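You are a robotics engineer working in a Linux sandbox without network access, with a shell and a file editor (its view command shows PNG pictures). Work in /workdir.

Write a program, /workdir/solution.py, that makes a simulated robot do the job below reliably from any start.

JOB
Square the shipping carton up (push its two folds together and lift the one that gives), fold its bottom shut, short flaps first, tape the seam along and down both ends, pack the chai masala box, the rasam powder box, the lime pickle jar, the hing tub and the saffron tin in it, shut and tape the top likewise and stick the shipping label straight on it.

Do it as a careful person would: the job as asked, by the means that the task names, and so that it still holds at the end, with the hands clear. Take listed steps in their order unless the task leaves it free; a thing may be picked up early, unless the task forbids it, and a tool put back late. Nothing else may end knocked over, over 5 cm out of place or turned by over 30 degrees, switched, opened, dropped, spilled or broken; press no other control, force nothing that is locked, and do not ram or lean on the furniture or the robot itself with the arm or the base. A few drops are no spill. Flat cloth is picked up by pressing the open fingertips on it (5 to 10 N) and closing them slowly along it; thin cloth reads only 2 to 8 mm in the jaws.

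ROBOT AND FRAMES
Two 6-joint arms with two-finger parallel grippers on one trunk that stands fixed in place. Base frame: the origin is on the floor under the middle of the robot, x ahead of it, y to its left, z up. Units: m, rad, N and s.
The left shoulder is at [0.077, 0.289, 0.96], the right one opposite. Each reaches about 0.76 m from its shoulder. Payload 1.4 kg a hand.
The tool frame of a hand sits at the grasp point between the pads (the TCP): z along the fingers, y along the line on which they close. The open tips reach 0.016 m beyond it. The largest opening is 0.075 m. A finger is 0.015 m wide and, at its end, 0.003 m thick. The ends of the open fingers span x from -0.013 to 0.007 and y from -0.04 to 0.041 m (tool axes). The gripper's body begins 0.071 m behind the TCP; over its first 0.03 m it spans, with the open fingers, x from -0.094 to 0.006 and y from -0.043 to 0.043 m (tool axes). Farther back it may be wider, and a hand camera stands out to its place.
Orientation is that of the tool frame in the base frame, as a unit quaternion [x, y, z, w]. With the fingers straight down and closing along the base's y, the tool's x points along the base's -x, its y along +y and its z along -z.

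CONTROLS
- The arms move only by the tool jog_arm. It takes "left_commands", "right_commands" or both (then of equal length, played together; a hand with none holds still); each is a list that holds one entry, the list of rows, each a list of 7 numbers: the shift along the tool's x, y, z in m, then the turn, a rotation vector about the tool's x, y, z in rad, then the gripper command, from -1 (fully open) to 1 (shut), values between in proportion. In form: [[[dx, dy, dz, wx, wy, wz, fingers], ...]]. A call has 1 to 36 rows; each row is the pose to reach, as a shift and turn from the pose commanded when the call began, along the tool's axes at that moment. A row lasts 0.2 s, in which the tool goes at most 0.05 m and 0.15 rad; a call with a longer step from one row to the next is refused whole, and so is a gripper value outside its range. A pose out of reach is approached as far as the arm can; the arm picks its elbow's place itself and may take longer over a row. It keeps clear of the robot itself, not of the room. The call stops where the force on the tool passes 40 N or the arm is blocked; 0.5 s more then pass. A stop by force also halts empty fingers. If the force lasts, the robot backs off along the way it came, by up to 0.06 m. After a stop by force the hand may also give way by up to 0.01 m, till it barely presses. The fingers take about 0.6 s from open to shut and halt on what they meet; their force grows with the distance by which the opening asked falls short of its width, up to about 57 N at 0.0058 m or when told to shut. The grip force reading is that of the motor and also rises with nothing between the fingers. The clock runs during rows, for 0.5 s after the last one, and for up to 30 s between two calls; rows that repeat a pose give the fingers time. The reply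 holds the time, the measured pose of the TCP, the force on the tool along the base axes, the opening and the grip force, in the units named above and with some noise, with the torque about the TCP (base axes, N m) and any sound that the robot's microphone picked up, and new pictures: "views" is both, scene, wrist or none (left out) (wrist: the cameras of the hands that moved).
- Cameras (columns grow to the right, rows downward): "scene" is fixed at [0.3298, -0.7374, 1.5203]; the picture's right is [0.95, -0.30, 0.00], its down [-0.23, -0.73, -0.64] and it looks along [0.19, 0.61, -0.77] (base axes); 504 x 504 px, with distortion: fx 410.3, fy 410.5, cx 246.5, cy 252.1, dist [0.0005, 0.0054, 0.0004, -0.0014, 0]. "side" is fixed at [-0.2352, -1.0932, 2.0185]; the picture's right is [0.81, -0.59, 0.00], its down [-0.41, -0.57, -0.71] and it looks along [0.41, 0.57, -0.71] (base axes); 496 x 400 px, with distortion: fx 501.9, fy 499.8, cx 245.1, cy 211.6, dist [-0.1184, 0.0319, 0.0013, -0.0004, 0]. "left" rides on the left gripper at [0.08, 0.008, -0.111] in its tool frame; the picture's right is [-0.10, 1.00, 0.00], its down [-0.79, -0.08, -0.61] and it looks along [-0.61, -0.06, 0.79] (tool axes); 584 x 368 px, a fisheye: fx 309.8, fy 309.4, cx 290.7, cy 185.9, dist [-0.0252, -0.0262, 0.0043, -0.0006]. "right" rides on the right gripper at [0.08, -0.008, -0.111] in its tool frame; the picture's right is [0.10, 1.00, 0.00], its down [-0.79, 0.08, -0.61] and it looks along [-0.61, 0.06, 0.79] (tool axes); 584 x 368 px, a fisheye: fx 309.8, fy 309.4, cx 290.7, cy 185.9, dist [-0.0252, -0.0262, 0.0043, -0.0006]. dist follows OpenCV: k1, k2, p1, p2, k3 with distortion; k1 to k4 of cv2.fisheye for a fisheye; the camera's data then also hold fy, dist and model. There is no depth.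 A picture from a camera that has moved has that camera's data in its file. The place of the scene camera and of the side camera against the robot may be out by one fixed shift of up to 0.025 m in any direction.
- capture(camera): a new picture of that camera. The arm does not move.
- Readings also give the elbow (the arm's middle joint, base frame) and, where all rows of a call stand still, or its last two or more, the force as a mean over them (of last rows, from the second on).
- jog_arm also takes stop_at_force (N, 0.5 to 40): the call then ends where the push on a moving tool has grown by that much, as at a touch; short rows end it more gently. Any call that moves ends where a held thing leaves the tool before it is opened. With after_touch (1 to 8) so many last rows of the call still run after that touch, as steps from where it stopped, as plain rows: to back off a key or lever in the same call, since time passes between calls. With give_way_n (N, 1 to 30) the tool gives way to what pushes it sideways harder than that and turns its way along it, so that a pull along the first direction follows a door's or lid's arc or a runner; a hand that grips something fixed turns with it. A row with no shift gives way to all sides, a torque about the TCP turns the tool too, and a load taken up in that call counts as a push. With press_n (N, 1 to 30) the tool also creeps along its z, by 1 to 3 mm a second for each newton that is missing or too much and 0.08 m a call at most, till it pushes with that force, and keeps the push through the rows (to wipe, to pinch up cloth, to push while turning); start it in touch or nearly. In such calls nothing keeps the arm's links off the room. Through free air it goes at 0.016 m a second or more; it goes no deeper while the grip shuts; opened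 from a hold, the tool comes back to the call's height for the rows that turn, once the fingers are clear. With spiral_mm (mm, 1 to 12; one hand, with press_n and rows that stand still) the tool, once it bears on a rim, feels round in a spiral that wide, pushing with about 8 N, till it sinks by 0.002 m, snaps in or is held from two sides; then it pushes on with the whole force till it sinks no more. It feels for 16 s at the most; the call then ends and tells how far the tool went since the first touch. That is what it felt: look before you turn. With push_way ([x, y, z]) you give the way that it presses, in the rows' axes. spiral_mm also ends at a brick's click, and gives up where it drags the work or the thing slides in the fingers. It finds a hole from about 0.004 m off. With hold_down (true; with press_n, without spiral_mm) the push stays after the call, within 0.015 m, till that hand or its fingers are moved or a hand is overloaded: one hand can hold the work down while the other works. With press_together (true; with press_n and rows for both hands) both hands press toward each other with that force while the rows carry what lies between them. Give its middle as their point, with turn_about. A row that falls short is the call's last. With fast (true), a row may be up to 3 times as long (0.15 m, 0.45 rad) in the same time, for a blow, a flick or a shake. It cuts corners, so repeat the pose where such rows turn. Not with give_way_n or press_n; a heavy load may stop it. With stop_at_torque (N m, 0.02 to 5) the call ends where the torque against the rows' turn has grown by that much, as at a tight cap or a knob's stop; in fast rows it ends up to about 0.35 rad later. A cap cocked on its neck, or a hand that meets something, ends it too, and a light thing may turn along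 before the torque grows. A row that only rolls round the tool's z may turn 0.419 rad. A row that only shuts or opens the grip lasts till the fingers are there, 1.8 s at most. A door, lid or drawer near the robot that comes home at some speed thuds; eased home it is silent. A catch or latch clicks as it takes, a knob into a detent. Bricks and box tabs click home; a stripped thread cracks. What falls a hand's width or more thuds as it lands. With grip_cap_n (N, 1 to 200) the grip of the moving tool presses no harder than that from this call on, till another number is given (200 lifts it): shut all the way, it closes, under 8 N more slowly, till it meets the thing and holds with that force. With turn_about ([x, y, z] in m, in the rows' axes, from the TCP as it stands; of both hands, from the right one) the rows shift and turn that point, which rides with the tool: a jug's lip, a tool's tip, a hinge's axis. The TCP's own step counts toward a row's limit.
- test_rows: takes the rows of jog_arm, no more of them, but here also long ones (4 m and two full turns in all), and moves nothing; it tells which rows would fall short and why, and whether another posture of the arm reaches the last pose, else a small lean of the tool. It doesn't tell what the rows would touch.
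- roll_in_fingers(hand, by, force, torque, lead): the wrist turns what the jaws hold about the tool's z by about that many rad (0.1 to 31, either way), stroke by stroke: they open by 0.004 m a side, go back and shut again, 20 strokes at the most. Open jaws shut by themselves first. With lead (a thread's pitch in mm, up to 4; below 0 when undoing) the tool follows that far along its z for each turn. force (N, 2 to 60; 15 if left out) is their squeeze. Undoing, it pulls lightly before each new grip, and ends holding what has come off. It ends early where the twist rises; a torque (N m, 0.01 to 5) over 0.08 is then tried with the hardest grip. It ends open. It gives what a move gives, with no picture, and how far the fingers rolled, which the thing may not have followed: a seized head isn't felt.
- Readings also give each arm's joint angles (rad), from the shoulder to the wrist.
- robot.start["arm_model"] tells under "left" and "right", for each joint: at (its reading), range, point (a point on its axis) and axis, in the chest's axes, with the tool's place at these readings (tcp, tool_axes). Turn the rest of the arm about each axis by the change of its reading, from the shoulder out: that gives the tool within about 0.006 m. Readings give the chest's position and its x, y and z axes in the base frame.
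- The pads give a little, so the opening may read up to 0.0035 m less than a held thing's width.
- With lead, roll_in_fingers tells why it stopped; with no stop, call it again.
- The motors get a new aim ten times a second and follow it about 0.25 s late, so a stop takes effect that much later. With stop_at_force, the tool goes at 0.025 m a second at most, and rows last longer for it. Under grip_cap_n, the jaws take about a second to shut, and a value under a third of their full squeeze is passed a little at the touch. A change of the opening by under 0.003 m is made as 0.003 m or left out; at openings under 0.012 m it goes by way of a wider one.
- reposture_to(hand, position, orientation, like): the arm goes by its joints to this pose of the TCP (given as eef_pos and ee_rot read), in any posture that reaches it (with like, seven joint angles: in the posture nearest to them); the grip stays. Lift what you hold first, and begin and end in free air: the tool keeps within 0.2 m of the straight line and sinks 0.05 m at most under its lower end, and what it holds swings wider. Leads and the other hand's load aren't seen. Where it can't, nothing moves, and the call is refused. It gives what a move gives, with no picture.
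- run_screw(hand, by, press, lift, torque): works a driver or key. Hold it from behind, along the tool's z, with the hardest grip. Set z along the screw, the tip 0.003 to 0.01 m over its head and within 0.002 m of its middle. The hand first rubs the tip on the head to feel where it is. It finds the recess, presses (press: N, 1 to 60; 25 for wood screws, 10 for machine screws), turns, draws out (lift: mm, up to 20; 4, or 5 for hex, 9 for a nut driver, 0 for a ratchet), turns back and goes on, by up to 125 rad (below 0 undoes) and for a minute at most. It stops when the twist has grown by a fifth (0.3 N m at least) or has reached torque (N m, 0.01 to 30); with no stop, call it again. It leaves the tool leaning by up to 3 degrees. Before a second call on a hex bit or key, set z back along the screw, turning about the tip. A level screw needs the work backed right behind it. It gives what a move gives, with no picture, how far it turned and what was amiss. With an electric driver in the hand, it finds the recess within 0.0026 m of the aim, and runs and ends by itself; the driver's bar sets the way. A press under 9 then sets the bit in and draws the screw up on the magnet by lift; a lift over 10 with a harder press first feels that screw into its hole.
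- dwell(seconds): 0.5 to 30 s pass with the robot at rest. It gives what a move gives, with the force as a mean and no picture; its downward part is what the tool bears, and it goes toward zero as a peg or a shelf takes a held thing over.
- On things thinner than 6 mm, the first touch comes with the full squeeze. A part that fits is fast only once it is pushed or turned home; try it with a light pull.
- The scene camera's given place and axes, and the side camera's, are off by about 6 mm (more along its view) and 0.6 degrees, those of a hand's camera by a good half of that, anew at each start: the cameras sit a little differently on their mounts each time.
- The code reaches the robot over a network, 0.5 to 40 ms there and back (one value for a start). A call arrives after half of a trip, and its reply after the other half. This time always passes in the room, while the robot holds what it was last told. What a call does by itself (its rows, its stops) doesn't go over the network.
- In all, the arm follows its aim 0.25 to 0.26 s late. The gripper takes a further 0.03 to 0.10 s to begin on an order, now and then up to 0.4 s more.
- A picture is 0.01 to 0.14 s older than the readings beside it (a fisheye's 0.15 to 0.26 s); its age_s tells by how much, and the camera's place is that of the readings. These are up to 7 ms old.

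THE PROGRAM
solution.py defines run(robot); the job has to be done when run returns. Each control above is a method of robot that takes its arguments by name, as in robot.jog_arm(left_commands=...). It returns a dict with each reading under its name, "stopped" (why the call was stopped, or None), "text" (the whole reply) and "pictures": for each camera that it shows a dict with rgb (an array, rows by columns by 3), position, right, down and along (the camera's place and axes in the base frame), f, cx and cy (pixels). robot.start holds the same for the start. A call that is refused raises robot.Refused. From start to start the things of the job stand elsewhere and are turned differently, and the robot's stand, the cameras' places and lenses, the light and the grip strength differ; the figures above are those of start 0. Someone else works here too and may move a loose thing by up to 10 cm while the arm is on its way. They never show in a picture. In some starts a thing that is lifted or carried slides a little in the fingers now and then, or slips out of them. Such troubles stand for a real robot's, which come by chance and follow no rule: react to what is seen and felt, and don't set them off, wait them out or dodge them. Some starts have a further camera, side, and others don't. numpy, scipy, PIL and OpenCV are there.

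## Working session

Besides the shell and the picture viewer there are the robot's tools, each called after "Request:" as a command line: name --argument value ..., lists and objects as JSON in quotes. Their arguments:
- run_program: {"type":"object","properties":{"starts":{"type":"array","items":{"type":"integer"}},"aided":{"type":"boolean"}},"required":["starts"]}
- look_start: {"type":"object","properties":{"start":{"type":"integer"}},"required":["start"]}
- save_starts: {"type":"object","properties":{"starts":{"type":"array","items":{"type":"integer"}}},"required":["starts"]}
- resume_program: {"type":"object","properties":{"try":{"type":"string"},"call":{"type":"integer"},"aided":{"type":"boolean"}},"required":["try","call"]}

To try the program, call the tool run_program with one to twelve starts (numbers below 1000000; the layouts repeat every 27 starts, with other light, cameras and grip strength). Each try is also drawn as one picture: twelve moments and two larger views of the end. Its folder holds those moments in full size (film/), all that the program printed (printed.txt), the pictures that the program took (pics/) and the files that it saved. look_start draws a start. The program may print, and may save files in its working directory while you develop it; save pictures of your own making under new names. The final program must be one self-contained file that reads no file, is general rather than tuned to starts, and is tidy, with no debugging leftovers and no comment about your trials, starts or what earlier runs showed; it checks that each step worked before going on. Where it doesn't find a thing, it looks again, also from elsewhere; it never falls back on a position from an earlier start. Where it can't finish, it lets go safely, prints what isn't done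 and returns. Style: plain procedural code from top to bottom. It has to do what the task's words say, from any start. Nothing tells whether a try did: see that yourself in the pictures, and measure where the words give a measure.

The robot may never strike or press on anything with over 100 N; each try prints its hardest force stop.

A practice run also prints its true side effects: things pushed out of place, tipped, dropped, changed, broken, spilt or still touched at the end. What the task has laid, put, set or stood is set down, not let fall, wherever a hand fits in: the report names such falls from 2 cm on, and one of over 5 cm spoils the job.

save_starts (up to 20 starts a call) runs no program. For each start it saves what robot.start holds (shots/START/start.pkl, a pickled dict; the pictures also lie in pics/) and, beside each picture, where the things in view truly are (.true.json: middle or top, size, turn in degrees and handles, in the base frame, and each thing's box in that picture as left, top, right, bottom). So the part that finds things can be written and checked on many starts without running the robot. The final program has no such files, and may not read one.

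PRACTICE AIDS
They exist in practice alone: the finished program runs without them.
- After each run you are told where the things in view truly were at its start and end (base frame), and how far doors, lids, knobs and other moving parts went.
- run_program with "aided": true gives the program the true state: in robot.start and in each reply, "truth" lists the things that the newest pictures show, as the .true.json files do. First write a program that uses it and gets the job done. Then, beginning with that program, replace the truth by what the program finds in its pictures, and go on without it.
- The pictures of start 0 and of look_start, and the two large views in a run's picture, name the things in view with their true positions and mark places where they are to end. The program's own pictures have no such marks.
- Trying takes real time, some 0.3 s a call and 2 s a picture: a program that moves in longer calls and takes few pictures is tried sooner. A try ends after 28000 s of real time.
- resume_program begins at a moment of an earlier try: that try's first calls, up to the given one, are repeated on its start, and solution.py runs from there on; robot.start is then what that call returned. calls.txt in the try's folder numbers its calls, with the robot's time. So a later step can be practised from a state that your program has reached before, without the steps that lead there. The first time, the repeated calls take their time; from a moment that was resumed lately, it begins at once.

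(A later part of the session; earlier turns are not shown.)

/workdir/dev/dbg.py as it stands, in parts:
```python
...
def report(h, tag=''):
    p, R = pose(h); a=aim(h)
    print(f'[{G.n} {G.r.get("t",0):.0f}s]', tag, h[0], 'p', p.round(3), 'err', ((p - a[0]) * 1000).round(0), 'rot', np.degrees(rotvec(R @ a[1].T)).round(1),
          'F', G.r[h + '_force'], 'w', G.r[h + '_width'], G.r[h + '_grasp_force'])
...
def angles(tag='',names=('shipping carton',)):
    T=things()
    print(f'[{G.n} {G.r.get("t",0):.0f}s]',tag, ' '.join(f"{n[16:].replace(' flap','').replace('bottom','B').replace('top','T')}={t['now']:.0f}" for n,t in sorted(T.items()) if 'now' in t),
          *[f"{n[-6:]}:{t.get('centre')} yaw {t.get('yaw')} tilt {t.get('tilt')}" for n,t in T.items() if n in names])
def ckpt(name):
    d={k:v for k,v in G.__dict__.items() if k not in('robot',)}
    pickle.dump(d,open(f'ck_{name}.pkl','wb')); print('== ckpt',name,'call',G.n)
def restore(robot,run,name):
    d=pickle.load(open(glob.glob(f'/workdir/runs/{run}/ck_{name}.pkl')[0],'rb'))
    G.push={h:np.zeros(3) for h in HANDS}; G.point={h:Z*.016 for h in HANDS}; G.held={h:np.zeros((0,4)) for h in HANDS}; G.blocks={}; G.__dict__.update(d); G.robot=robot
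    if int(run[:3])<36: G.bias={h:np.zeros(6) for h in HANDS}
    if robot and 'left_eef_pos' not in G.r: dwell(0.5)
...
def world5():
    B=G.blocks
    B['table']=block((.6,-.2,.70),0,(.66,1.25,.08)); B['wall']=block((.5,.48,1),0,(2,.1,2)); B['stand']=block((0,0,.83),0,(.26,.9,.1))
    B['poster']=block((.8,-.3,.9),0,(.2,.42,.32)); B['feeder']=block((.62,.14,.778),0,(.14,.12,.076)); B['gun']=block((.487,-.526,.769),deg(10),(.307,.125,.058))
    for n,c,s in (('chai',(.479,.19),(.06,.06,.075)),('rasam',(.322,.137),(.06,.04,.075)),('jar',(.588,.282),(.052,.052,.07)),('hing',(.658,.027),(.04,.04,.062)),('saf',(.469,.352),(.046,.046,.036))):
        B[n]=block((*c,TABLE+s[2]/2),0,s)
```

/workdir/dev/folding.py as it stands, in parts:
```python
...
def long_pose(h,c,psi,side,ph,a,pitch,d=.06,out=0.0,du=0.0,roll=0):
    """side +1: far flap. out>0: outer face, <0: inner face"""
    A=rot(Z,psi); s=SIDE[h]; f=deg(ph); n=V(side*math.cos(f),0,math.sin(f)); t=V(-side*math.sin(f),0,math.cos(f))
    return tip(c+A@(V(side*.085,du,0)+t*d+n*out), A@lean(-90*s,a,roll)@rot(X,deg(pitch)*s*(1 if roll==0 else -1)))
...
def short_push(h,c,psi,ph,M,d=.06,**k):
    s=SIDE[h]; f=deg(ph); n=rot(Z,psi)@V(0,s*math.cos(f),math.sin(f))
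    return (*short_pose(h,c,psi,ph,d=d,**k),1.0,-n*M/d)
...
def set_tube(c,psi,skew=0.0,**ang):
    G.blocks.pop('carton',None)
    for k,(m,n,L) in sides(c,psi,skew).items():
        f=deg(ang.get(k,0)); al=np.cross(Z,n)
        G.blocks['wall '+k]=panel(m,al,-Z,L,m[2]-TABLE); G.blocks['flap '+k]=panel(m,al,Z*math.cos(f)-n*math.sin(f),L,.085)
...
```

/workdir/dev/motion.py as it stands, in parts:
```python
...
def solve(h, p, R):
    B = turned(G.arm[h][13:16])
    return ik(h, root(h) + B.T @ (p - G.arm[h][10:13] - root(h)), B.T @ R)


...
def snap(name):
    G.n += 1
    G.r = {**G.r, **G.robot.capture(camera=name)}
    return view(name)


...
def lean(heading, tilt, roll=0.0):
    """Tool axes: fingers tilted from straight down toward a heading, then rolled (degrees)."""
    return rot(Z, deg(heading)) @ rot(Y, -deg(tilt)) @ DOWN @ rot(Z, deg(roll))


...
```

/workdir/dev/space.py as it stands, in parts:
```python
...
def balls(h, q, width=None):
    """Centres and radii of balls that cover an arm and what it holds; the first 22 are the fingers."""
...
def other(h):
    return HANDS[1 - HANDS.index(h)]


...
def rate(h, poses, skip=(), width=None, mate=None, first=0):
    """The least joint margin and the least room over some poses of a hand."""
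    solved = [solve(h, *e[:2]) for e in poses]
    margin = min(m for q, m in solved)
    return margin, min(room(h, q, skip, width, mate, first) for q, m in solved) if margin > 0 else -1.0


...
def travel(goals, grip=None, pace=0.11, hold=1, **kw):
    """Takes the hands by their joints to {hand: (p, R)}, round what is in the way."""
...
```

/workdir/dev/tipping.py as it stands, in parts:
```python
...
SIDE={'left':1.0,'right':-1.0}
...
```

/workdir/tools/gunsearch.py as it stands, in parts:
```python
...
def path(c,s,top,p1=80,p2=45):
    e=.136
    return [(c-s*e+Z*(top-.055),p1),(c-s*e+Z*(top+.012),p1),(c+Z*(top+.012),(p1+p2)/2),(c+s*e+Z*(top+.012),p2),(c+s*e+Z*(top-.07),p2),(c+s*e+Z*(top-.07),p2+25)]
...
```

Request:
resume_program --try "038_start5" --call 63 --aided true

```text
start 5: the program ran to its end; ended at 219 s after 10 calls; force stops 0; side effects: none; picture: runs/039_start5/film.png
truly, at the start (base frame, m): shipping carton middle [0.478, -0.105, 0.742], turned -90.0 degrees; chai masala box middle [0.479, 0.19, 0.777], turned -68.0 degrees; shipping carton inside top [0.433, -0.105, 0.828], turned -90.0 degrees; rasam powder box middle [0.333, 0.112, 0.777], turned 81.0 degrees; lime pickle jar middle [0.588, 0.282, 0.775], turned -138.0 degrees; hing tub middle [0.658, 0.027, 0.771], turned -71.0 degrees; saffron tin middle [0.469, 0.352, 0.758], turned 96.0 degrees; shipping label middle [0.603, 0.14, 0.815], turned -90.0 degrees; shipping carton left bottom flap middle [0.388, -0.07, 0.749], turned to 0.0 degrees (shut 90.0, open 0.0); shipping carton front bottom flap middle [0.384, -0.105, 0.742], turned to 0.0 degrees (shut 90.0, open 0.0); shipping carton left wall middle [0.478, -0.07, 0.749], turned to 2.0 degrees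 (shut 90.0, open 0.0); shipping carton back bottom flap middle [0.384, -0.275, 0.752], turned to 0.0 degrees (shut 90.0, open 0.0); shipping carton right bottom flap middle [0.388, -0.31, 0.745], turned to -0.0 degrees (shut 90.0, open 0.0); shipping carton back wall middle [0.478, -0.275, 0.752], turned to 178.0 degrees (shut 90.0, open 0.0); label feeder middle [0.629, 0.14, 0.777], turned -90.0 degrees; shipping carton left top flap middle [0.568, -0.07, 0.749], turned to 0.0 degrees (shut 90.0, open 0.0)
truly, at the end (base frame, m): shipping carton middle [0.396, -0.173, 0.876], turned -90.0 degrees; chai masala box middle [0.479, 0.19, 0.777], turned -68.0 degrees; rasam powder box middle [0.322, 0.137, 0.777], turned 82.0 degrees; lime pickle jar middle [0.588, 0.282, 0.775], turned -138.0 degrees; hing tub middle [0.658, 0.027, 0.771], turned -71.0 degrees; saffron tin middle [0.469, 0.352, 0.758], turned 96.0 degrees; shipping label middle [0.603, 0.14, 0.815], turned -90.0 degrees; shipping carton right bottom flap middle [0.483, -0.258, 0.938], turned to 70.5 degrees (shut 90.0, open 0.0); shipping carton left bottom flap middle [0.482, -0.096, 0.936], turned to 73.5 degrees (shut 90.0, open 0.0); shipping carton left wall middle [0.483, -0.055, 0.876], turned to 88.1 degrees (shut 90.0, open 0.0); shipping carton right wall middle [0.482, -0.298, 0.876], turned to 88.1 degrees (shut 90.0, open 0.0); shipping carton front bottom flap middle [0.395, -0.173, 0.97], turned to -1.5 degrees (shut 90.0, open 0.0); shipping carton back bottom flap middle [0.573, -0.179, 0.97], turned to -5.6 degrees (shut 90.0, open 0.0); shipping carton back wall middle [0.569, -0.179, 0.876], turned to 91.9 degrees (shut 90.0, open 0.0); shipping carton left top flap middle [0.483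, -0.054, 0.787], turned to -0.0 degrees (shut 90.0, open 0.0); shipping carton right top flap middle [0.482, -0.298, 0.787], turned to 0.5 degrees (shut 90.0, open 0.0)
truly, parts that move: shipping carton left bottom flap turns from 90 (shut) to 0 (open) degrees: 0 at the start, 0 to 139.1 on the way, 73.5 at the end; shipping carton front bottom flap turns from 90 (shut) to 0 (open) degrees: 0 at the start, -1.7 to 1.7 on the way, -1.5 at the end; shipping carton left wall turns from 90 (shut) to 0 (open) degrees: 2 at the start, 2 to 88.3 on the way, 88.1 at the end; shipping carton back bottom flap turns from 90 (shut) to 0 (open) degrees: 0 at the start, -5.6 to 0 on the way, -5.6 at the end; shipping carton right bottom flap turns from 90 (shut) to 0 (open) degrees: -0 at the start, -0.2 to 135.9 on the way, 70.5 at the end; shipping carton back wall turns from 90 (shut) to 0 (open) degrees: 178 at the start, 91.7 to 178 on the way, 91.9 at the end; shipping carton left top flap turns from 90 (shut) to 0 (open) degrees: 0 at the start, 0 to 0 on the way, -0 at the end; shipping carton right wall turns from 90 (shut) to 0 (open) degrees: 68.7 at the start, 68.7 to 88.3 on the way, 88.1 at the end
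7.9, 3.2] w 0.0 45.2
[65 184s]  r p [ 0.48  -0.261  0.97 ] err [ 5. -7.  1.] rot [-1.2 -0.  -1.4] F [3.6, -4.9, 4.7] w 0.0 45.3
[66 186s] 90 back B=-6 back wall=92 front B=1 left B=96 left T=-0 left wall=88 right B=93 right wall=88 carton:[0.397, -0.175, 0.876] yaw -90.0 tilt 90
[66 186s]  l p [ 0.481 -0.103  0.935] err [ 5.  0. -5.] rot [ 1.  -0.6  1.4] F [-1.1, 1.7, 5.4] w 0.0 44.9
[66 186s]  r p [ 0.482 -0.247  0.94 ] err [ 6. -4.  0.] rot [-1.2 -0.3 -1.2] F [-0.1, -0.7, 5.3] w 0.0 45.6
[67 188s] free back B=-6 back wall=92 front B=0 left B=49 left T=-0 left wall=88 right B=47 right wall=88 carton:[0.397, -0.174, 0.876] yaw -90.0 tilt 90
[67 188s]  l p [ 0.477 -0.076  0.979] err [ 2. -2. -9.] rot [1.1 0.3 0.3] F [5.9, -5.1, 1.1] w 0.0 45.5
[67 188s]  r p [ 0.48  -0.27   0.989] err [5. 2. 1.] rot [-0.3 -0.2 -0.8] F [-3.9, 1.9, -2.1] w 0.0 45.6
[68 190s] 120 back wall=92 front B=-2 left B=130 left T=-0 left wall=88 right B=123 right T=1 right wall=88 carton:[0.397, -0.175, 0.876] yaw -90.0 tilt 90
[68 190s]  l p [ 0.477 -0.097  0.9  ] err [ 1.  1. -9.] rot [1.2 0.9 1.2] F [0.7, -3.1, 4.7] w 0.0 44.9
[68 190s]  r p [ 0.479 -0.248  0.908] err [ 4. -0. -2.] rot [-0.8  0.4 -0.5] F [0.2, 2.2, 4.5] w 0.0 44.9
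[69 193s] free back B=-6 back wall=92 front B=-2 left B=68 left T=-0 left wall=88 right B=64 right wall=88 carton:[0.397, -0.175, 0.876] yaw -90.0 tilt 90
[69 193s]  l p [ 0.477 -0.095  0.961] err [ 2. -2. -8.] rot [0.9 0.3 0.1] F [0.1, 0.2, -2.4] w 0.0 45.0
[69 193s]  r p [ 0.48  -0.253  0.969] err [ 5. -1. -1.] rot [-0.2  0.  -0.5] F [0.2, 2.0, -3.3] w 0.0 45.7
[70 196s] 135 back wall=92 front B=-2 left B=139 left T=-0 left wall=88 right B=136 right T=0 right wall=88 carton:[0.398, -0.175, 0.876] yaw -90.0 tilt 90
[70 196s]  l p [ 0.478 -0.091  0.892] err [ 3. -1. -4.] rot [1.  0.3 0.2] F [4.0, -7.4, 3.2] w 0.0 45.5
[70 196s]  r p [ 0.48  -0.257  0.896] err [ 4. -1.  0.] rot [-0.2  0.3 -0.9] F [0.2, 2.2, 4.5] w 0.0 45.4
[71 198s] free back B=-6 back wall=92 front B=-2 left B=74 left T=-0 left wall=88 right B=70 right wall=88 carton:[0.396, -0.173, 0.876] yaw -90.0 tilt 90
[71 198s]  l p [ 0.478 -0.098  0.962] err [ 3. -1. -8.] rot [1.3 0.7 1. ] F [0.5, -0.8, -3.2] w 0.0 44.9
[71 198s]  r p [ 0.479 -0.248  0.969] err [ 3. -0. -1.] rot [-0.5  0.2 -0.8] F [0.8, 0.6, -3.8] w 0.0 45.2
[73 219s] free back B=-6 back wall=92 front B=-2 left B=74 left T=-0 left wall=88 right B=70 right wall=88 carton:[0.396, -0.173, 0.876] yaw -90.0 tilt 90
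== ckpt short call 73
```

```bash
cd /workdir; grep -v " p \[" runs/039_start5/printed.txt | cut -c1-140 | head -4
```

```text
[65 184s] 60 back B=-6 back wall=92 front B=1 left B=57 left T=-0 left wall=88 right B=55 right wall=88 carton:[0.397, -0.175, 0.876] yaw -9
[66 186s] 90 back B=-6 back wall=92 front B=1 left B=96 left T=-0 left wall=88 right B=93 right wall=88 carton:[0.397, -0.175, 0.876] yaw -9
[67 188s] free back B=-6 back wall=92 front B=0 left B=49 left T=-0 left wall=88 right B=47 right wall=88 carton:[0.397, -0.174, 0.876] yaw 
[68 190s] 120 back wall=92 front B=-2 left B=130 left T=-0 left wall=88 right B=123 right T=1 right wall=88 carton:[0.397, -0.175, 0.876] ya
```

```bash
cd /workdir
cat >> dev/folding.py <<'E'
def bridge_pose(h,c,psi,up,u=-.072,dv=0.0,pitch=0,a=50,F=0):
    s=SIDE[h]; A=rot(Z,psi); R=A@rot(Y,-deg(pitch))@lean(-90*s,a,180)
    return c+A@V(dv,s*u,up)-R@V(-.013,0,.016),R,1.0,-Z*F
def long_pinch(h,c,psi,ph,extra,a,roll,u,d=.06,g=1.0,down=0.0):
    s=SIDE[h]; A=rot(Z,psi)
    return (*tip(c+A@(V(.087,s*u,0)+rot(Y,-deg(ph))@Z*d),A@rot(Y,-deg(ph+extra))@lean(-90*s,a,roll)),g,-Z*down)
E
cat > tools/s1.py <<'E'
import sys; sys.path.insert(0,'/workdir/dev')
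from folding import *
restore(None,'039_start5','short'); world5()
psi=0
for c in (V(.4815,-.175,.927),V(.44,-.16,.927),V(.44,-.16,.846)):
 print(c)
 for hb in HANDS:
  h=other(hb)
  for pitch in ((0,) if hb=='left' else (5,12)):
    set_tube(c,psi,0,left=90,right=90,far=55)
    bp=lambda up: bridge_pose(hb,c,psi,up,dv=-.02+pitch*.001,pitch=pitch)
    print(' bridge',hb,pitch,[np.round(rate(hb,[bp(up)],('flap left','flap right','wall left','wall right'),0),3) for up in (-.012,.06)])
  mate=balls(hb,solve(hb,*bp(-.012)[:2])[0],0)
  res=[]
  for a in (30,40,50,60,70):
   for roll in (0,180):
    for u in (.05,.07,.085):
     for e0 in (0,15,25):
      M=[]
      for ph,ex,d,w in ((0,e0,.11,.075),(0,e0,.06,.075),(25,5,.06,.004),(55,5,.06,.004)):
        set_tube(c,psi,0,left=90,right=90,far=ph)
        M.append(rate(h,[long_pinch(h,c,psi,ph,ex,a,roll,u,d)],('flap far',),w,mate))
      M=np.array(M); res.append((min(M[:,0].min()/10,M[:,1].min()),a,roll,u,e0,M.min(0).round(3)))
  for r in sorted(res,key=lambda r:-r[0])[:3]: print('   pinch',h,r[1:])
E
python3 tools/s1.py
```

```text
[ 0.4815 -0.175   0.927 ]
 bridge left 0 [array([-0.494, -1.   ]), array([-0.493, -1.   ])]
   pinch right (30, 180, 0.085, 25, array([0.27 , 0.011]))
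   pinch right (30, 180, 0.07, 25, array([0.31 , 0.011]))
   pinch right (40, 180, 0.085, 25, array([0.183, 0.01 ]))
 bridge right 5 [array([ 0.349, -0.007]), array([0.349, 0.013])]
 bridge right 12 [array([ 0.351, -0.008]), array([0.352, 0.009])]
   pinch left (70, 0, 0.085, 15, array([0.318, 0.018]))
   pinch left (70, 0, 0.085, 25, array([0.647, 0.018]))
   pinch left (70, 0, 0.07, 15, array([0.158, 0.009]))
[ 0.44  -0.16   0.927]
 bridge left 0 [array([-0.525, -1.   ]), array([-0.525, -1.   ])]
   pinch right (30, 180, 0.085, 25, array([0.412, 0.011]))
   pinch right (30, 180, 0.07, 15, array([0.131, 0.011]))
   pinch right (30, 180, 0.07, 25, array([0.445, 0.011]))
 bridge right 5 [array([ 0.27 , -0.007]), array([0.271, 0.013])]
 bridge right 12 [array([ 0.276, -0.008]), array([0.276, 0.009])]
   pinch left (70, 0, 0.085, 0, array([0.482, 0.018]))
   pinch left (70, 0, 0.085, 15, array([0.602, 0.018]))
   pinch left (70, 0, 0.085, 25, array([0.656, 0.018]))
[ 0.44  -0.16   0.846]
 bridge left 0 [array([-0.525, -1.   ]), array([-0.525, -1.   ])]
   pinch right (60, 180, 0.085, 25, array([0.25 , 0.023]))
   pinch right (60, 180, 0.085, 15, array([0.138, 0.023]))
   pinch right (70, 180, 0.07, 25, array([0.129, 0.014]))
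 bridge right 5 [array([ 0.27 , -0.007]), array([0.27 , 0.013])]
 bridge right 12 [array([ 0.275, -0.008]), array([0.276, 0.009])]
   pinch left (70, 0, 0.085, 0, array([0.515, 0.018]))
   pinch left (70, 0, 0.085, 15, array([0.516, 0.018]))
   pinch left (70, 0, 0.085, 25, array([0.516, 0.018]))
```

```bash
cd /workdir; cat > solution.py <<'E'
import sys; sys.path.insert(0, '/workdir/dev')
from folding import *
def run(robot):
    restore(robot,'038_start5','crease')
    c=V(.4815,-.173,.927); psi=0
    RB=bridge_pose('right',c,psi,0,pitch=8)[1]
    def at(ph,M=.2,**k):
        s={h:short_push(h,c,psi,ph,M,a=42,pitch=-22,**k) for h in HANDS}
        p,R,g,F=s['right']; s['right']=(*tip(p+R[:,2]*.016,rot(Y,-deg(8))@lean(90,42,180)),g,F); return s
    def run(L,tag,step=.012,**kw):
        go(L,step=step,views='scene',**kw); angles(tag)
        for h in L: report(h)
    sw=lambda L:{h:[s[h] for s in L] for h in HANDS}
    travel(at(25,0,out=.04),grip=1.0)
    run(sw([at(25,0),at(35,.1),at(45,.15),at(60),at(75),at(90),at(100)]),'100')
    run(sw([at(80,.05),at(60,0),at(45,0,out=.02)]),'free')
    set_tube(c,psi,0,left=52,right=52,far=-5)
    lp=lambda ph,ex,**k: long_pinch('left',c,psi,ph,ex,66,0,.08,**k)
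    travel({'left':lp(0,20,d=.12)},grip=-1.0)
    br=lambda up,**k: bridge_pose('right',c,psi,up,dv=-.018,pitch=8,**k)
    run({'right':[br(.075,u=.03),br(.07),br(.04,F=1),br(-.008,F=5)]},'bridge'); snap('side'); ckpt('bridge')
    run({'left':[lp(0,20,g=-1),lp(0,20,g=0),lp(5,15,g=.7,down=2),lp(10,10,down=4),lp(10,10,down=4)]},'pinch')
    run({'left':[lp(25,8,down=6),lp(50,8,down=6)]},'50',turn=.08); snap('side')
    run({'left':[lp(25,0,down=1),lp(25,0,g=0),lp(25,0,d=.12,g=0)]},'free')
    run({'right':[br(.04),br(.12,u=0)]},'free'); snap('side')
    ckpt('lock')
E
```

```text
(no output)
```

Request:
resume_program --try "038_start5" --call 63 --aided true

```text
start 5: the program ran to its end; ended at 205 s after 12 calls; force stops 0; side effects: none; picture: runs/040_start5/film.png
truly, at the start (base frame, m): shipping carton middle [0.478, -0.105, 0.742], turned -90.0 degrees; chai masala box middle [0.479, 0.19, 0.777], turned -68.0 degrees; shipping carton inside top [0.433, -0.105, 0.828], turned -90.0 degrees; rasam powder box middle [0.333, 0.112, 0.777], turned 81.0 degrees; lime pickle jar middle [0.588, 0.282, 0.775], turned -138.0 degrees; hing tub middle [0.658, 0.027, 0.771], turned -71.0 degrees; saffron tin middle [0.469, 0.352, 0.758], turned 96.0 degrees; shipping label middle [0.603, 0.14, 0.815], turned -90.0 degrees; shipping carton left bottom flap middle [0.388, -0.07, 0.749], turned to 0.0 degrees (shut 90.0, open 0.0); shipping carton front bottom flap middle [0.384, -0.105, 0.742], turned to 0.0 degrees (shut 90.0, open 0.0); shipping carton left wall middle [0.478, -0.07, 0.749], turned to 2.0 degrees (shut 90.0, open 0.0); shipping carton back bottom flap middle [0.384, -0.275, 0.752], turned to 0.0 degrees (shut 90.0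, open 0.0); shipping carton right bottom flap middle [0.388, -0.31, 0.745], turned to -0.0 degrees (shut 90.0, open 0.0); shipping carton back wall middle [0.478, -0.275, 0.752], turned to 178.0 degrees (shut 90.0, open 0.0); label feeder middle [0.629, 0.14, 0.777], turned -90.0 degrees; shipping carton left top flap middle [0.568, -0.07, 0.749], turned to 0.0 degrees (shut 90.0, open 0.0)
truly, at the end (base frame, m): shipping carton middle [0.401, -0.138, 0.876], turned -87.0 degrees; chai masala box middle [0.479, 0.19, 0.777], turned -68.0 degrees; shipping carton inside top [0.488, -0.134, 0.921], turned -87.0 degrees; rasam powder box middle [0.322, 0.137, 0.777], turned 82.0 degrees; lime pickle jar middle [0.588, 0.282, 0.775], turned -138.0 degrees; hing tub middle [0.658, 0.027, 0.771], turned -71.0 degrees; saffron tin middle [0.469, 0.352, 0.758], turned 96.0 degrees; shipping label middle [0.603, 0.14, 0.815], turned -90.0 degrees; shipping carton back bottom flap middle [0.557, -0.137, 0.966], turned to 25.0 degrees (shut 90.0, open 0.0); shipping carton left bottom flap middle [0.483, -0.058, 0.931], turned to 79.5 degrees (shut 90.0, open 0.0); shipping carton front bottom flap middle [0.401, -0.138, 0.97], turned to 0.1 degrees (shut 90.0, open 0.0); shipping carton right bottom flap middle [0.493, -0.216, 0.919], turned to 95.8 degrees (shut 90.0, open 0.0); shipping carton left wall middle [0.482, -0.015, 0.876], turned to 87.7 degrees (shut 90.0, open 0.0); shipping carton back wall middle [0.575, -0.136, 0.876], turned to 92.3 degrees (shut 90.0, open 0.0); shipping carton right wall middle [0.494, -0.259, 0.876], turned to 87.7 degrees (shut 90.0, open 0.0); shipping carton left top flap middle [0.482, -0.015, 0.787], turned to -0.0 degrees (shut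 90.0, open 0.0)
truly, parts that move: shipping carton left bottom flap turns from 90 (shut) to 0 (open) degrees: 0 at the start, 0 to 107.8 on the way, 79.5 at the end; shipping carton front bottom flap turns from 90 (shut) to 0 (open) degrees: 0 at the start, 0 to 1.1 on the way, 0.1 at the end; shipping carton left wall turns from 90 (shut) to 0 (open) degrees: 2 at the start, 2 to 88.6 on the way, 87.7 at the end; shipping carton back bottom flap turns from 90 (shut) to 0 (open) degrees: 0 at the start, -5.6 to 57.9 on the way, 25 at the end; shipping carton right bottom flap turns from 90 (shut) to 0 (open) degrees: -0 at the start, -0 to 127 on the way, 95.8 at the end; shipping carton back wall turns from 90 (shut) to 0 (open) degrees: 178 at the start, 91.4 to 178 on the way, 92.3 at the end; shipping carton left top flap turns from 90 (shut) to 0 (open) degrees: 0 at the start, 0 to 0 on the way, -0 at the end; shipping carton right wall turns from 90 (shut) to 0 (open) degrees: 88 at the start, 87.7 to 88.6 on the way, 87.7 at the end
[65 184s] 100 back B=-6 back wall=92 front B=1 left B=108 left T=-0 left wall=88 right B=95 right wall=88 carton:[0.398, -0.175, 0.876] yaw -90.0 tilt 90
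[65 184s]  l p [ 0.48  -0.102  0.924] err [ 4.  1. -5.] rot [ 1.1 -0.2  1.5] F [0.5, -0.3, 4.9] w 0.0 45.2
[65 184s]  r p [ 0.486 -0.25   0.938] err [ 6. -6.  7.] rot [ 0.3 -0.2 -1.7] F [-1.2, -2.1, 7.3] w 0.0 45.3
[66 186s] free back B=-6 back wall=92 front B=1 left B=55 left T=-0 left wall=88 right B=49 right wall=88 carton:[0.398, -0.173, 0.876] yaw -90.0 tilt 90
[66 186s]  l p [ 0.478 -0.068  0.987] err [ 3. -1. -8.] rot [1.  0.5 0.4] F [3.5, -3.3, 0.4] w 0.0 44.9
[66 186s]  r p [ 0.485 -0.281  0.994] err [ 5. -1. -1.] rot [-0.3 -0.3 -0.9] F [-6.0, 4.0, -1.7] w 0.0 45.6
[68 194s] bridge back B=-6 back wall=91 front B=0 front T=0 left B=92 left wall=89 right B=122 right wall=89 carton:[0.404, -0.133, 0.876] yaw -92.0 tilt 90
[68 194s]  r p [ 0.469 -0.108  0.936] err [ 8. -4. -3.] rot [-2.5  0.8 -1.7] F [0.2, -1.4, 8.0] w 0.0 45.7
== ckpt bridge call 69
[70 197s] pinch back B=22 back wall=92 front B=0 front T=0 left B=94 left wall=88 right B=126 right wall=88 carton:[0.407, -0.134, 0.876] yaw -90.0 tilt 90
[70 197s]  l p [ 0.564 -0.073  0.985] err [ 8.  5. -7.] rot [ 0.3 -1.   0.9] F [3.0, 2.6, 2.2] w 0.0027 59.5
[71 199s] 50 back B=58 back wall=92 front B=0 front T=1 left B=94 left wall=88 right B=127 right wall=88 carton:[0.402, -0.135, 0.876] yaw -88.0 tilt 90
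[71 199s]  l p [ 0.527 -0.071  0.955] err [ 10.   8. -14.] rot [1.3 1.9 2.4] F [6.5, -2.0, 2.2] w 0.0027 59.3
[73 202s] free back B=27 back wall=92 front B=0 front T=-0 left B=94 left wall=88 right B=127 right wall=88 carton:[0.405, -0.135, 0.876] yaw -88.0 tilt 90
[73 202s]  l p [ 0.52  -0.081  1.031] err [  5.  -3. -11.] rot [0.9 0.5 0.9] F [-0.6, 0.7, -2.9] w 0.0378 0.0
[74 205s] free back B=25 back wall=92 front B=0 left B=80 left T=-0 left wall=88 right B=96 right wall=88 carton:[0.401, -0.138, 0.876] yaw -87.0 tilt 90
[74 205s]  r p [ 0.466 -0.174  1.068] err [5. 2. 1.] rot [-0.1 -0.4 -0.9] F [-6.7, 1.9, -2.1] w 0.0 45.2
== ckpt lock call 75
```

```bash
cd /workdir; python3 - <<'E'
import cv2,glob,numpy as np
fs=sorted(glob.glob('runs/040_start5/pics/*side.png'))[-3:]+sorted(glob.glob('runs/040_start5/pics/*scene.png'))[-1:]
ims=[]
for f in fs:
    im=cv2.imread(f); im=im[60:240,120:330] if 'side' in f else im[110:290,170:380]
    ims.append(cv2.resize(im,None,fx=2,fy=2,interpolation=cv2.INTER_CUBIC))
cv2.imwrite('v/a.png',np.hstack(ims))
E
```

```text
(no output)
```

View /workdir/v/a.png

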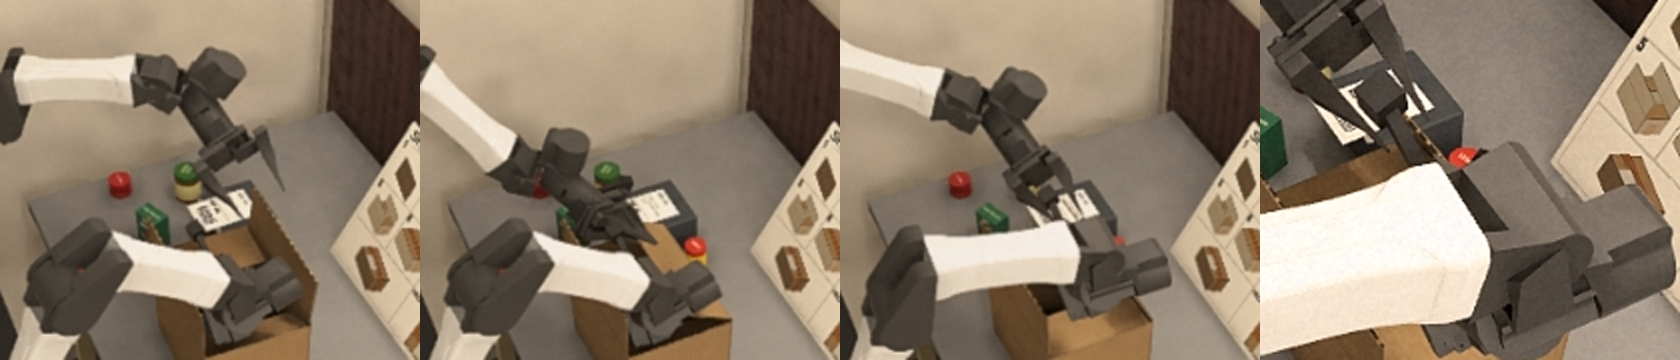

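```bash
cd /workdir
cat runs/023_start5/solution.py; cat runs/023_start5/printed.txt | cut -c1-220; cat tools/gunsearch.py; cat runs/025_start5/solution.py
```

```text
import sys; sys.path.insert(0, '/workdir/dev')
from dbg import *
ROLLER=V(.1415,-.0505,0)
def grasp(gx,t,flip):
    R=rot(Y,-deg(t))@DOWN
    if flip: R=R@rot(Z,math.pi)
    return V(gx,-.019,-.003),R
def gun(p,s,psi):
    a=deg(psi); gx=-math.cos(a)*s-math.sin(a)*Z; gy=-math.sin(a)*s+math.cos(a)*Z
    R=np.column_stack([gx,gy,np.cross(gx,gy)]); return p-R@ROLLER,R
def on(o,g,d=0*Z): return o[0]+o[1]@g[0]+d, o[1]@g[1]
def gunrep(tag):
    t=things().get('red tape gun'); print('   gun',tag,t and {k:t[k] for k in t if k not in('name','box')})
def run(robot):
    restore(robot,'011_start5','cal'); h='right'
    o=(V(.488,-.522,.769),rot(Z,deg(10))); g=grasp(-.05,15,0)
    swing({h:on(o,g,Z*.1)},grip=-0.3)
    go({h:[on(o,g,Z*.04)]}); settle(h); go({h:[on(o,g)]},step=.015); settle(h)
    fingers(h,1.0); report(h,'grip')
    G.load[h]=(0.3,g[1].T@(V(.02,-.005,0)-g[0]))
    go({h:[on(o,g,Z*.03)]*2},step=.01,views='scene'); report(h,'lift'); gunrep('lift')
    o=(V(.52,-.56,.769),rot(Z,deg(40)))
    go({h:[on(o,g,Z*.03)]*2},step=.02,turn=.08,views='scene'); report(h,'turned'); gunrep('turned')
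    go({h:[on(o,g,Z*.004)]},step=.01); G.load[h]=None; go({h:[on(o,g)]*2}); fingers(h,-.3)
    go({h:[on(o,g,Z*.12)]},views='scene'); gunrep('put')
    t=things()['red tape gun']; o=(V(*t['centre'])+V(.001,.004,0),rot(Z,deg(t['yaw'])))
    g=grasp(-.052,30,1)
    swing({h:on(o,g,Z*.12)}); print(G.q[h])
    go({h:[on(o,g,Z*.04)]}); settle(h); go({h:[on(o,g)]},step=.015); settle(h)
    fingers(h,1.0,views='both'); report(h,'grip'); gunrep('grip')
    G.load[h]=(0.3,g[1].T@(V(.02,-.005,0)-g[0]))
    go({h:[on(o,g,Z*.05)]*2},step=.01,views='scene'); report(h,'lift'); gunrep('lift')
    go({h:[on(o,g,Z*.2)]})
    swing({h:on(gun(V(.48,-.36,.85),Y,75),g)},rate=.08,hold=2,views='both'); report(h,'up'); gunrep('up'); print(G.q[h], gun(V(.48,-.36,.85),Y,75))
    snap('side'); G.g=g
    ckpt('gun')
[20 46s] grip r p [ 0.443 -0.549  0.766] err [ 1.  0. -0.] rot [-0.1  0.1  0. ] F [-5.3, 4.3, 1.0] w 0.0219 59.5
[21 47s] lift r p [ 0.438 -0.545  0.781] err [ -4.   4. -15.] rot [1.1 1.8 0.2] F [0.2, 0.3, -7.9] w 0.0219 58.7
   gun lift {'centre': [0.481, -0.521, 0.782], 'size': [0.307, 0.125, 0.058], 'yaw': 10.0, 'tilt': 2, 'foot_top_z': [0.746, 0.817], 'handles': [[0.392, -0.554, 0.784]]}
[22 49s] turned r p [ 0.494 -0.609  0.793] err [-0. -2. -3.] rot [-0.9  0.9 -0.4] F [-8.5, 5.6, -3.7] w 0.0219 59.0
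   gun turned {'centre': [0.518, -0.565, 0.795], 'size': [0.307, 0.125, 0.058], 'yaw': 39.0, 'tilt': 1, 'foot_top_z': [0.762, 0.827], 'handles': [[0.457, -0.637, 0.797]]}
   !! reach right 0 -0.053 [-0.63  1.3   0.24  1.53  1.32 -1.31] [ 0.4939 -0.6067  0.886 ]
   !! reach right 0 -0.141 [-0.63  1.25  0.24  1.59  1.32 -1.31] [ 0.4939 -0.6067  0.886 ]
   gun put {'centre': [0.52, -0.565, 0.769], 'size': [0.307, 0.125, 0.058], 'yaw': 39.0, 'tilt': 0, 'foot_top_z': [0.74, 0.798], 'handles': [[0.459, -0.638, 0.769]]}
[-0.8623  1.1114  0.6969  1.3184  1.0496  1.606 ]
[34 69s] grip r p [ 0.495 -0.611  0.765] err [ 3. -2. -1.] rot [-0.2 -0.4 -0.6] F [-1.3, -0.7, 4.3] w 0.0219 59.2
   gun grip {'centre': [0.525, -0.564, 0.772], 'size': [0.307, 0.125, 0.058], 'yaw': 38.0, 'tilt': 4, 'foot_top_z': [0.732, 0.812], 'handles': [[0.463, -0.636, 0.765]]}
[35 71s] lift r p [ 0.491 -0.6    0.793] err [ -1.   9. -23.] rot [ 2.6  1.8 -0.3] F [1.6, -2.4, -6.2] w 0.0219 58.8
   gun lift {'centre': [0.52, -0.554, 0.798], 'size': [0.307, 0.125, 0.058], 'yaw': 38.0, 'tilt': 5, 'foot_top_z': [0.755, 0.841], 'handles': [[0.458, -0.626, 0.791]]}
   !! reach right 0 -0.111 [-0.86  1.24  0.24  1.65  1.05  1.61] [ 0.4925 -0.6085  0.966 ]
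   !! reach right 0 -0.165 [-0.86  1.19  0.24  1.7   1.05  1.61] [ 0.4925 -0.6085  0.966 ]
[37 79s] up r p [ 0.489 -0.335  1.027] err [  6.   6. -18.] rot [0.1 3.7 0.3] F [5.6, -0.7, -2.5] w 0.0219 59.1
   gun up {'centre': [0.476, -0.37, 0.976], 'size': [0.307, 0.125, 0.058], 'yaw': -113.0, 'tilt': 83, 'foot_top_z': [0.809, 1.142], 'handles': [[0.487, -0.328, 1.06]]}
[-0.0385 -0.1489  2.0658  0.164   1.669  -0.2451] (array([ 0.48  , -0.3722,  0.9997]), array([[-0.    ,  0.    , -1.    ],
       [-0.2588, -0.9659,  0.    ],
       [-0.9659,  0.2588,  0.    ]]))
== ckpt gun call 38
from t import *
from motion import *
ROLLER=V(.1415,-.0505,0)
def grasp(gx,t,flip):
    R=rot(Y,-deg(t))@DOWN
    if flip: R=R@rot(Z,math.pi)
    return V(gx,-.019,0)+R[:,2]*0.0,R
def gun(p,s,psi):
    a=deg(psi); gx=-math.cos(a)*s-math.sin(a)*Z; gy=-math.sin(a)*s+math.cos(a)*Z
    R=np.column_stack([gx,gy,np.cross(gx,gy)]); return p-R@ROLLER,R
def path(c,s,top,p1=80,p2=45):
    e=.136
    return [(c-s*e+Z*(top-.055),p1),(c-s*e+Z*(top+.012),p1),(c+Z*(top+.012),(p1+p2)/2),(c+s*e+Z*(top+.012),p2),(c+s*e+Z*(top-.07),p2),(c+s*e+Z*(top-.07),p2+25)]
if __name__=='__main__':
  for flip in (0,1):
    for t in (-30,-15,0,15,30,45,60):
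        g=grasp(-.06,t,flip)
        pk=[]
        for yaw in (-20,0,10,20,40):
            R=rot(Z,deg(yaw)); pk.append(round(ik('right',V(.5,-.55,.769)+R@g[0],R@g[1])[1],2))
        out=[]
        for gam in range(-180,180,15):
            s=rot(Z,deg(gam))@X; tot=[]
            for top in (.925,.845):
                best=(-9,)
                for x in (.40,.45,.5,.55):
                    for y in (-.35,-.28,-.21,-.15):
                        m=9
                        for p,psi in path(V(x,y,0),s,top):
                            o,R=gun(p,s,psi); m=min(m,ik('right',o+R@g[0],R@g[1])[1])
                            if m<best[0]: break
                        best=max(best,(m,x,y))
                tot.append(best)
            out.append((min(b[0] for b in tot),gam,tot[0][1:],tot[1][1:]))
        out.sort(reverse=True)
        print(flip,t,'pick',[float(x) for x in pk],' | '.join(f'{m:.2f} g{gam} {a} {b}' for m,gam,a,b in out[:3]), 'ok:',sorted(o[1] for o in out if o[0]>0.1))
import sys; sys.path.insert(0, '/workdir/dev')
from gunlib import *
def run(robot):
    restore(robot,'023_start5','gun'); h='right'; g=G.g
    G.load[h]=(0.5,g[1].T@(V(.02,-.005,0)-g[0])); G.point[h]=g[1].T@(ROLLER-g[0])
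    P=V(.5,-.22,.89)
    swing({h:on(gun(P,Y,70),g)},hold=2); report(h)
    for c in (V(.47,-.03,.86),V(.36,-.08,.86),V(.31,-.17,.86)):
        k=peek('left',P,c)
        if k: print(k[0]); swing({'left':k},hold=2,views='wrist')
    go({h:[on(gun(P-V(0,0.02,.06),Y,70),g)]*2}); snap('left')
    go({h:[on(gun(P-V(0,0.02,.124),Y,70),g)]*2},step=.01); bear({h:-Z*12}); snap('left'); report(h)
    go({h:[on(gun(P-V(0,-0.04,.124),Y,70),g)]*2},step=.005); snap('left'); report(h); snap('scene')
```

```bash
cd /workdir; cat >> dev/folding.py <<'E'
GUN_BALLS=np.array([(x,-.019,0,.017) for x in (-.14,-.11,-.08,-.05,-.02)]+[(.039+.028*math.cos(a),.008+.028*math.sin(a),z,.026) for a in np.arange(6)*1.047 for z in (-.006,.006)]+[(.1415,-.0505,z,.012) for z in (-.018,0,.018)]+[(.105,-.03,z,.018) for z in (-.012,.012)])
def carry_gun(h,g,m=.56):
    G.load[h]=(m,g[1].T@(V(.02,-.005,0)-g[0])); G.point[h]=g[1].T@(ROLLER-g[0]); G.held[h]=np.column_stack([(GUN_BALLS[:,:3]-g[0])@g[1],GUN_BALLS[:,3]])
def unload(h):
    G.load[h]=None; G.point[h]=Z*.016; G.held[h]=np.zeros((0,4))
def long_push(h,c,psi,side,ph,M,a,pitch,d=.06,out=0.0,du=0.0,roll=0):
    f=deg(ph); n=rot(Z,psi)@V(side*math.cos(f),0,math.sin(f))
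    return (*long_pose(h,c,psi,side,ph,a,pitch,d,out+.006,du,roll),1.0,-n*M/d)
def hold_pose(c,psi,u,up,F=0,g=-1.0,a=42,dv=0.0,yaw=0):
    A=rot(Z,psi); return (*tip(c+A@V(dv,u,.002+up),A@lean(-90+yaw,a)),g,-Z*F)
E
cat > tools/s1.py <<'E'
import sys; sys.path.insert(0,'/workdir/dev')
from folding import *
restore(None,'040_start5','lock'); world5()
psi=0.05
for c in (V(.488,-.137,.927),V(.44,-.16,.927),V(.44,-.16,.846)):
 print(c)
 for sl in (1,-1):
  for h,side in (('left',sl),('right',-sl)):
   res=[]
   for a in (30,42,55,68):
    for pitch in (10,0,-10,-20,-30):
     for roll in (0,180):
      M=[]
      for ph,o in ((0,.025),(0,0),(45,0),(90,0)):
        set_tube(c,psi,0,left=90,right=90,far=ph,near=ph)
        M.append(rate(h,[long_push(h,c,psi,side,ph,0,a,pitch,out=o,roll=roll)],(),0,first=4))
      M=np.array(M); res.append((min(M[:,0].min()/20,M[:,1].min()),a,pitch,roll,M.min(0).round(3)))
   for r in sorted(res,key=lambda r:-r[0])[:2]: print('   ',h,side,r[1:])
E
python3 tools/s1.py
```

```text
[ 0.488 -0.137  0.927]
    left 1 (68, -20, 0, array([ 0.452, -0.007]))
    left 1 (68, -30, 0, array([ 0.726, -0.009]))
    right -1 (30, -30, 0, array([0.898, 0.001]))
    right -1 (42, -30, 0, array([0.793, 0.001]))
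    left -1 (30, -20, 0, array([0.277, 0.001]))
    left -1 (30, -30, 0, array([0.638, 0.001]))
    right 1 (30, -30, 0, array([ 0.771, -0.004]))
    right 1 (42, -30, 0, array([ 0.935, -0.005]))
[ 0.44  -0.16   0.927]
    left 1 (55, -20, 0, array([ 0.087, -0.005]))
    left 1 (68, -10, 0, array([ 0.492, -0.006]))
    right -1 (30, -30, 0, array([0.768, 0.001]))
    right -1 (42, -30, 0, array([0.675, 0.001]))
    left -1 (30, -20, 0, array([0.454, 0.001]))
    left -1 (30, -30, 0, array([0.693, 0.001]))
    right 1 (42, -10, 0, array([ 0.229, -0.002]))
    right 1 (30, -10, 0, array([ 0.088, -0.002]))
[ 0.44  -0.16   0.846]
    left 1 (42, -30, 0, array([ 0.402, -0.005]))
    left 1 (55, -20, 0, array([ 0.651, -0.005]))
    right -1 (30, -30, 0, array([0.468, 0.001]))
    right -1 (42, -30, 0, array([0.378, 0.001]))
    left -1 (30, -10, 0, array([0.652, 0.002]))
    left -1 (30, -20, 0, array([0.864, 0.001]))
    right 1 (42, 0, 0, array([0.082, 0.001]))
    right 1 (42, -10, 0, array([ 0.582, -0.002]))
```

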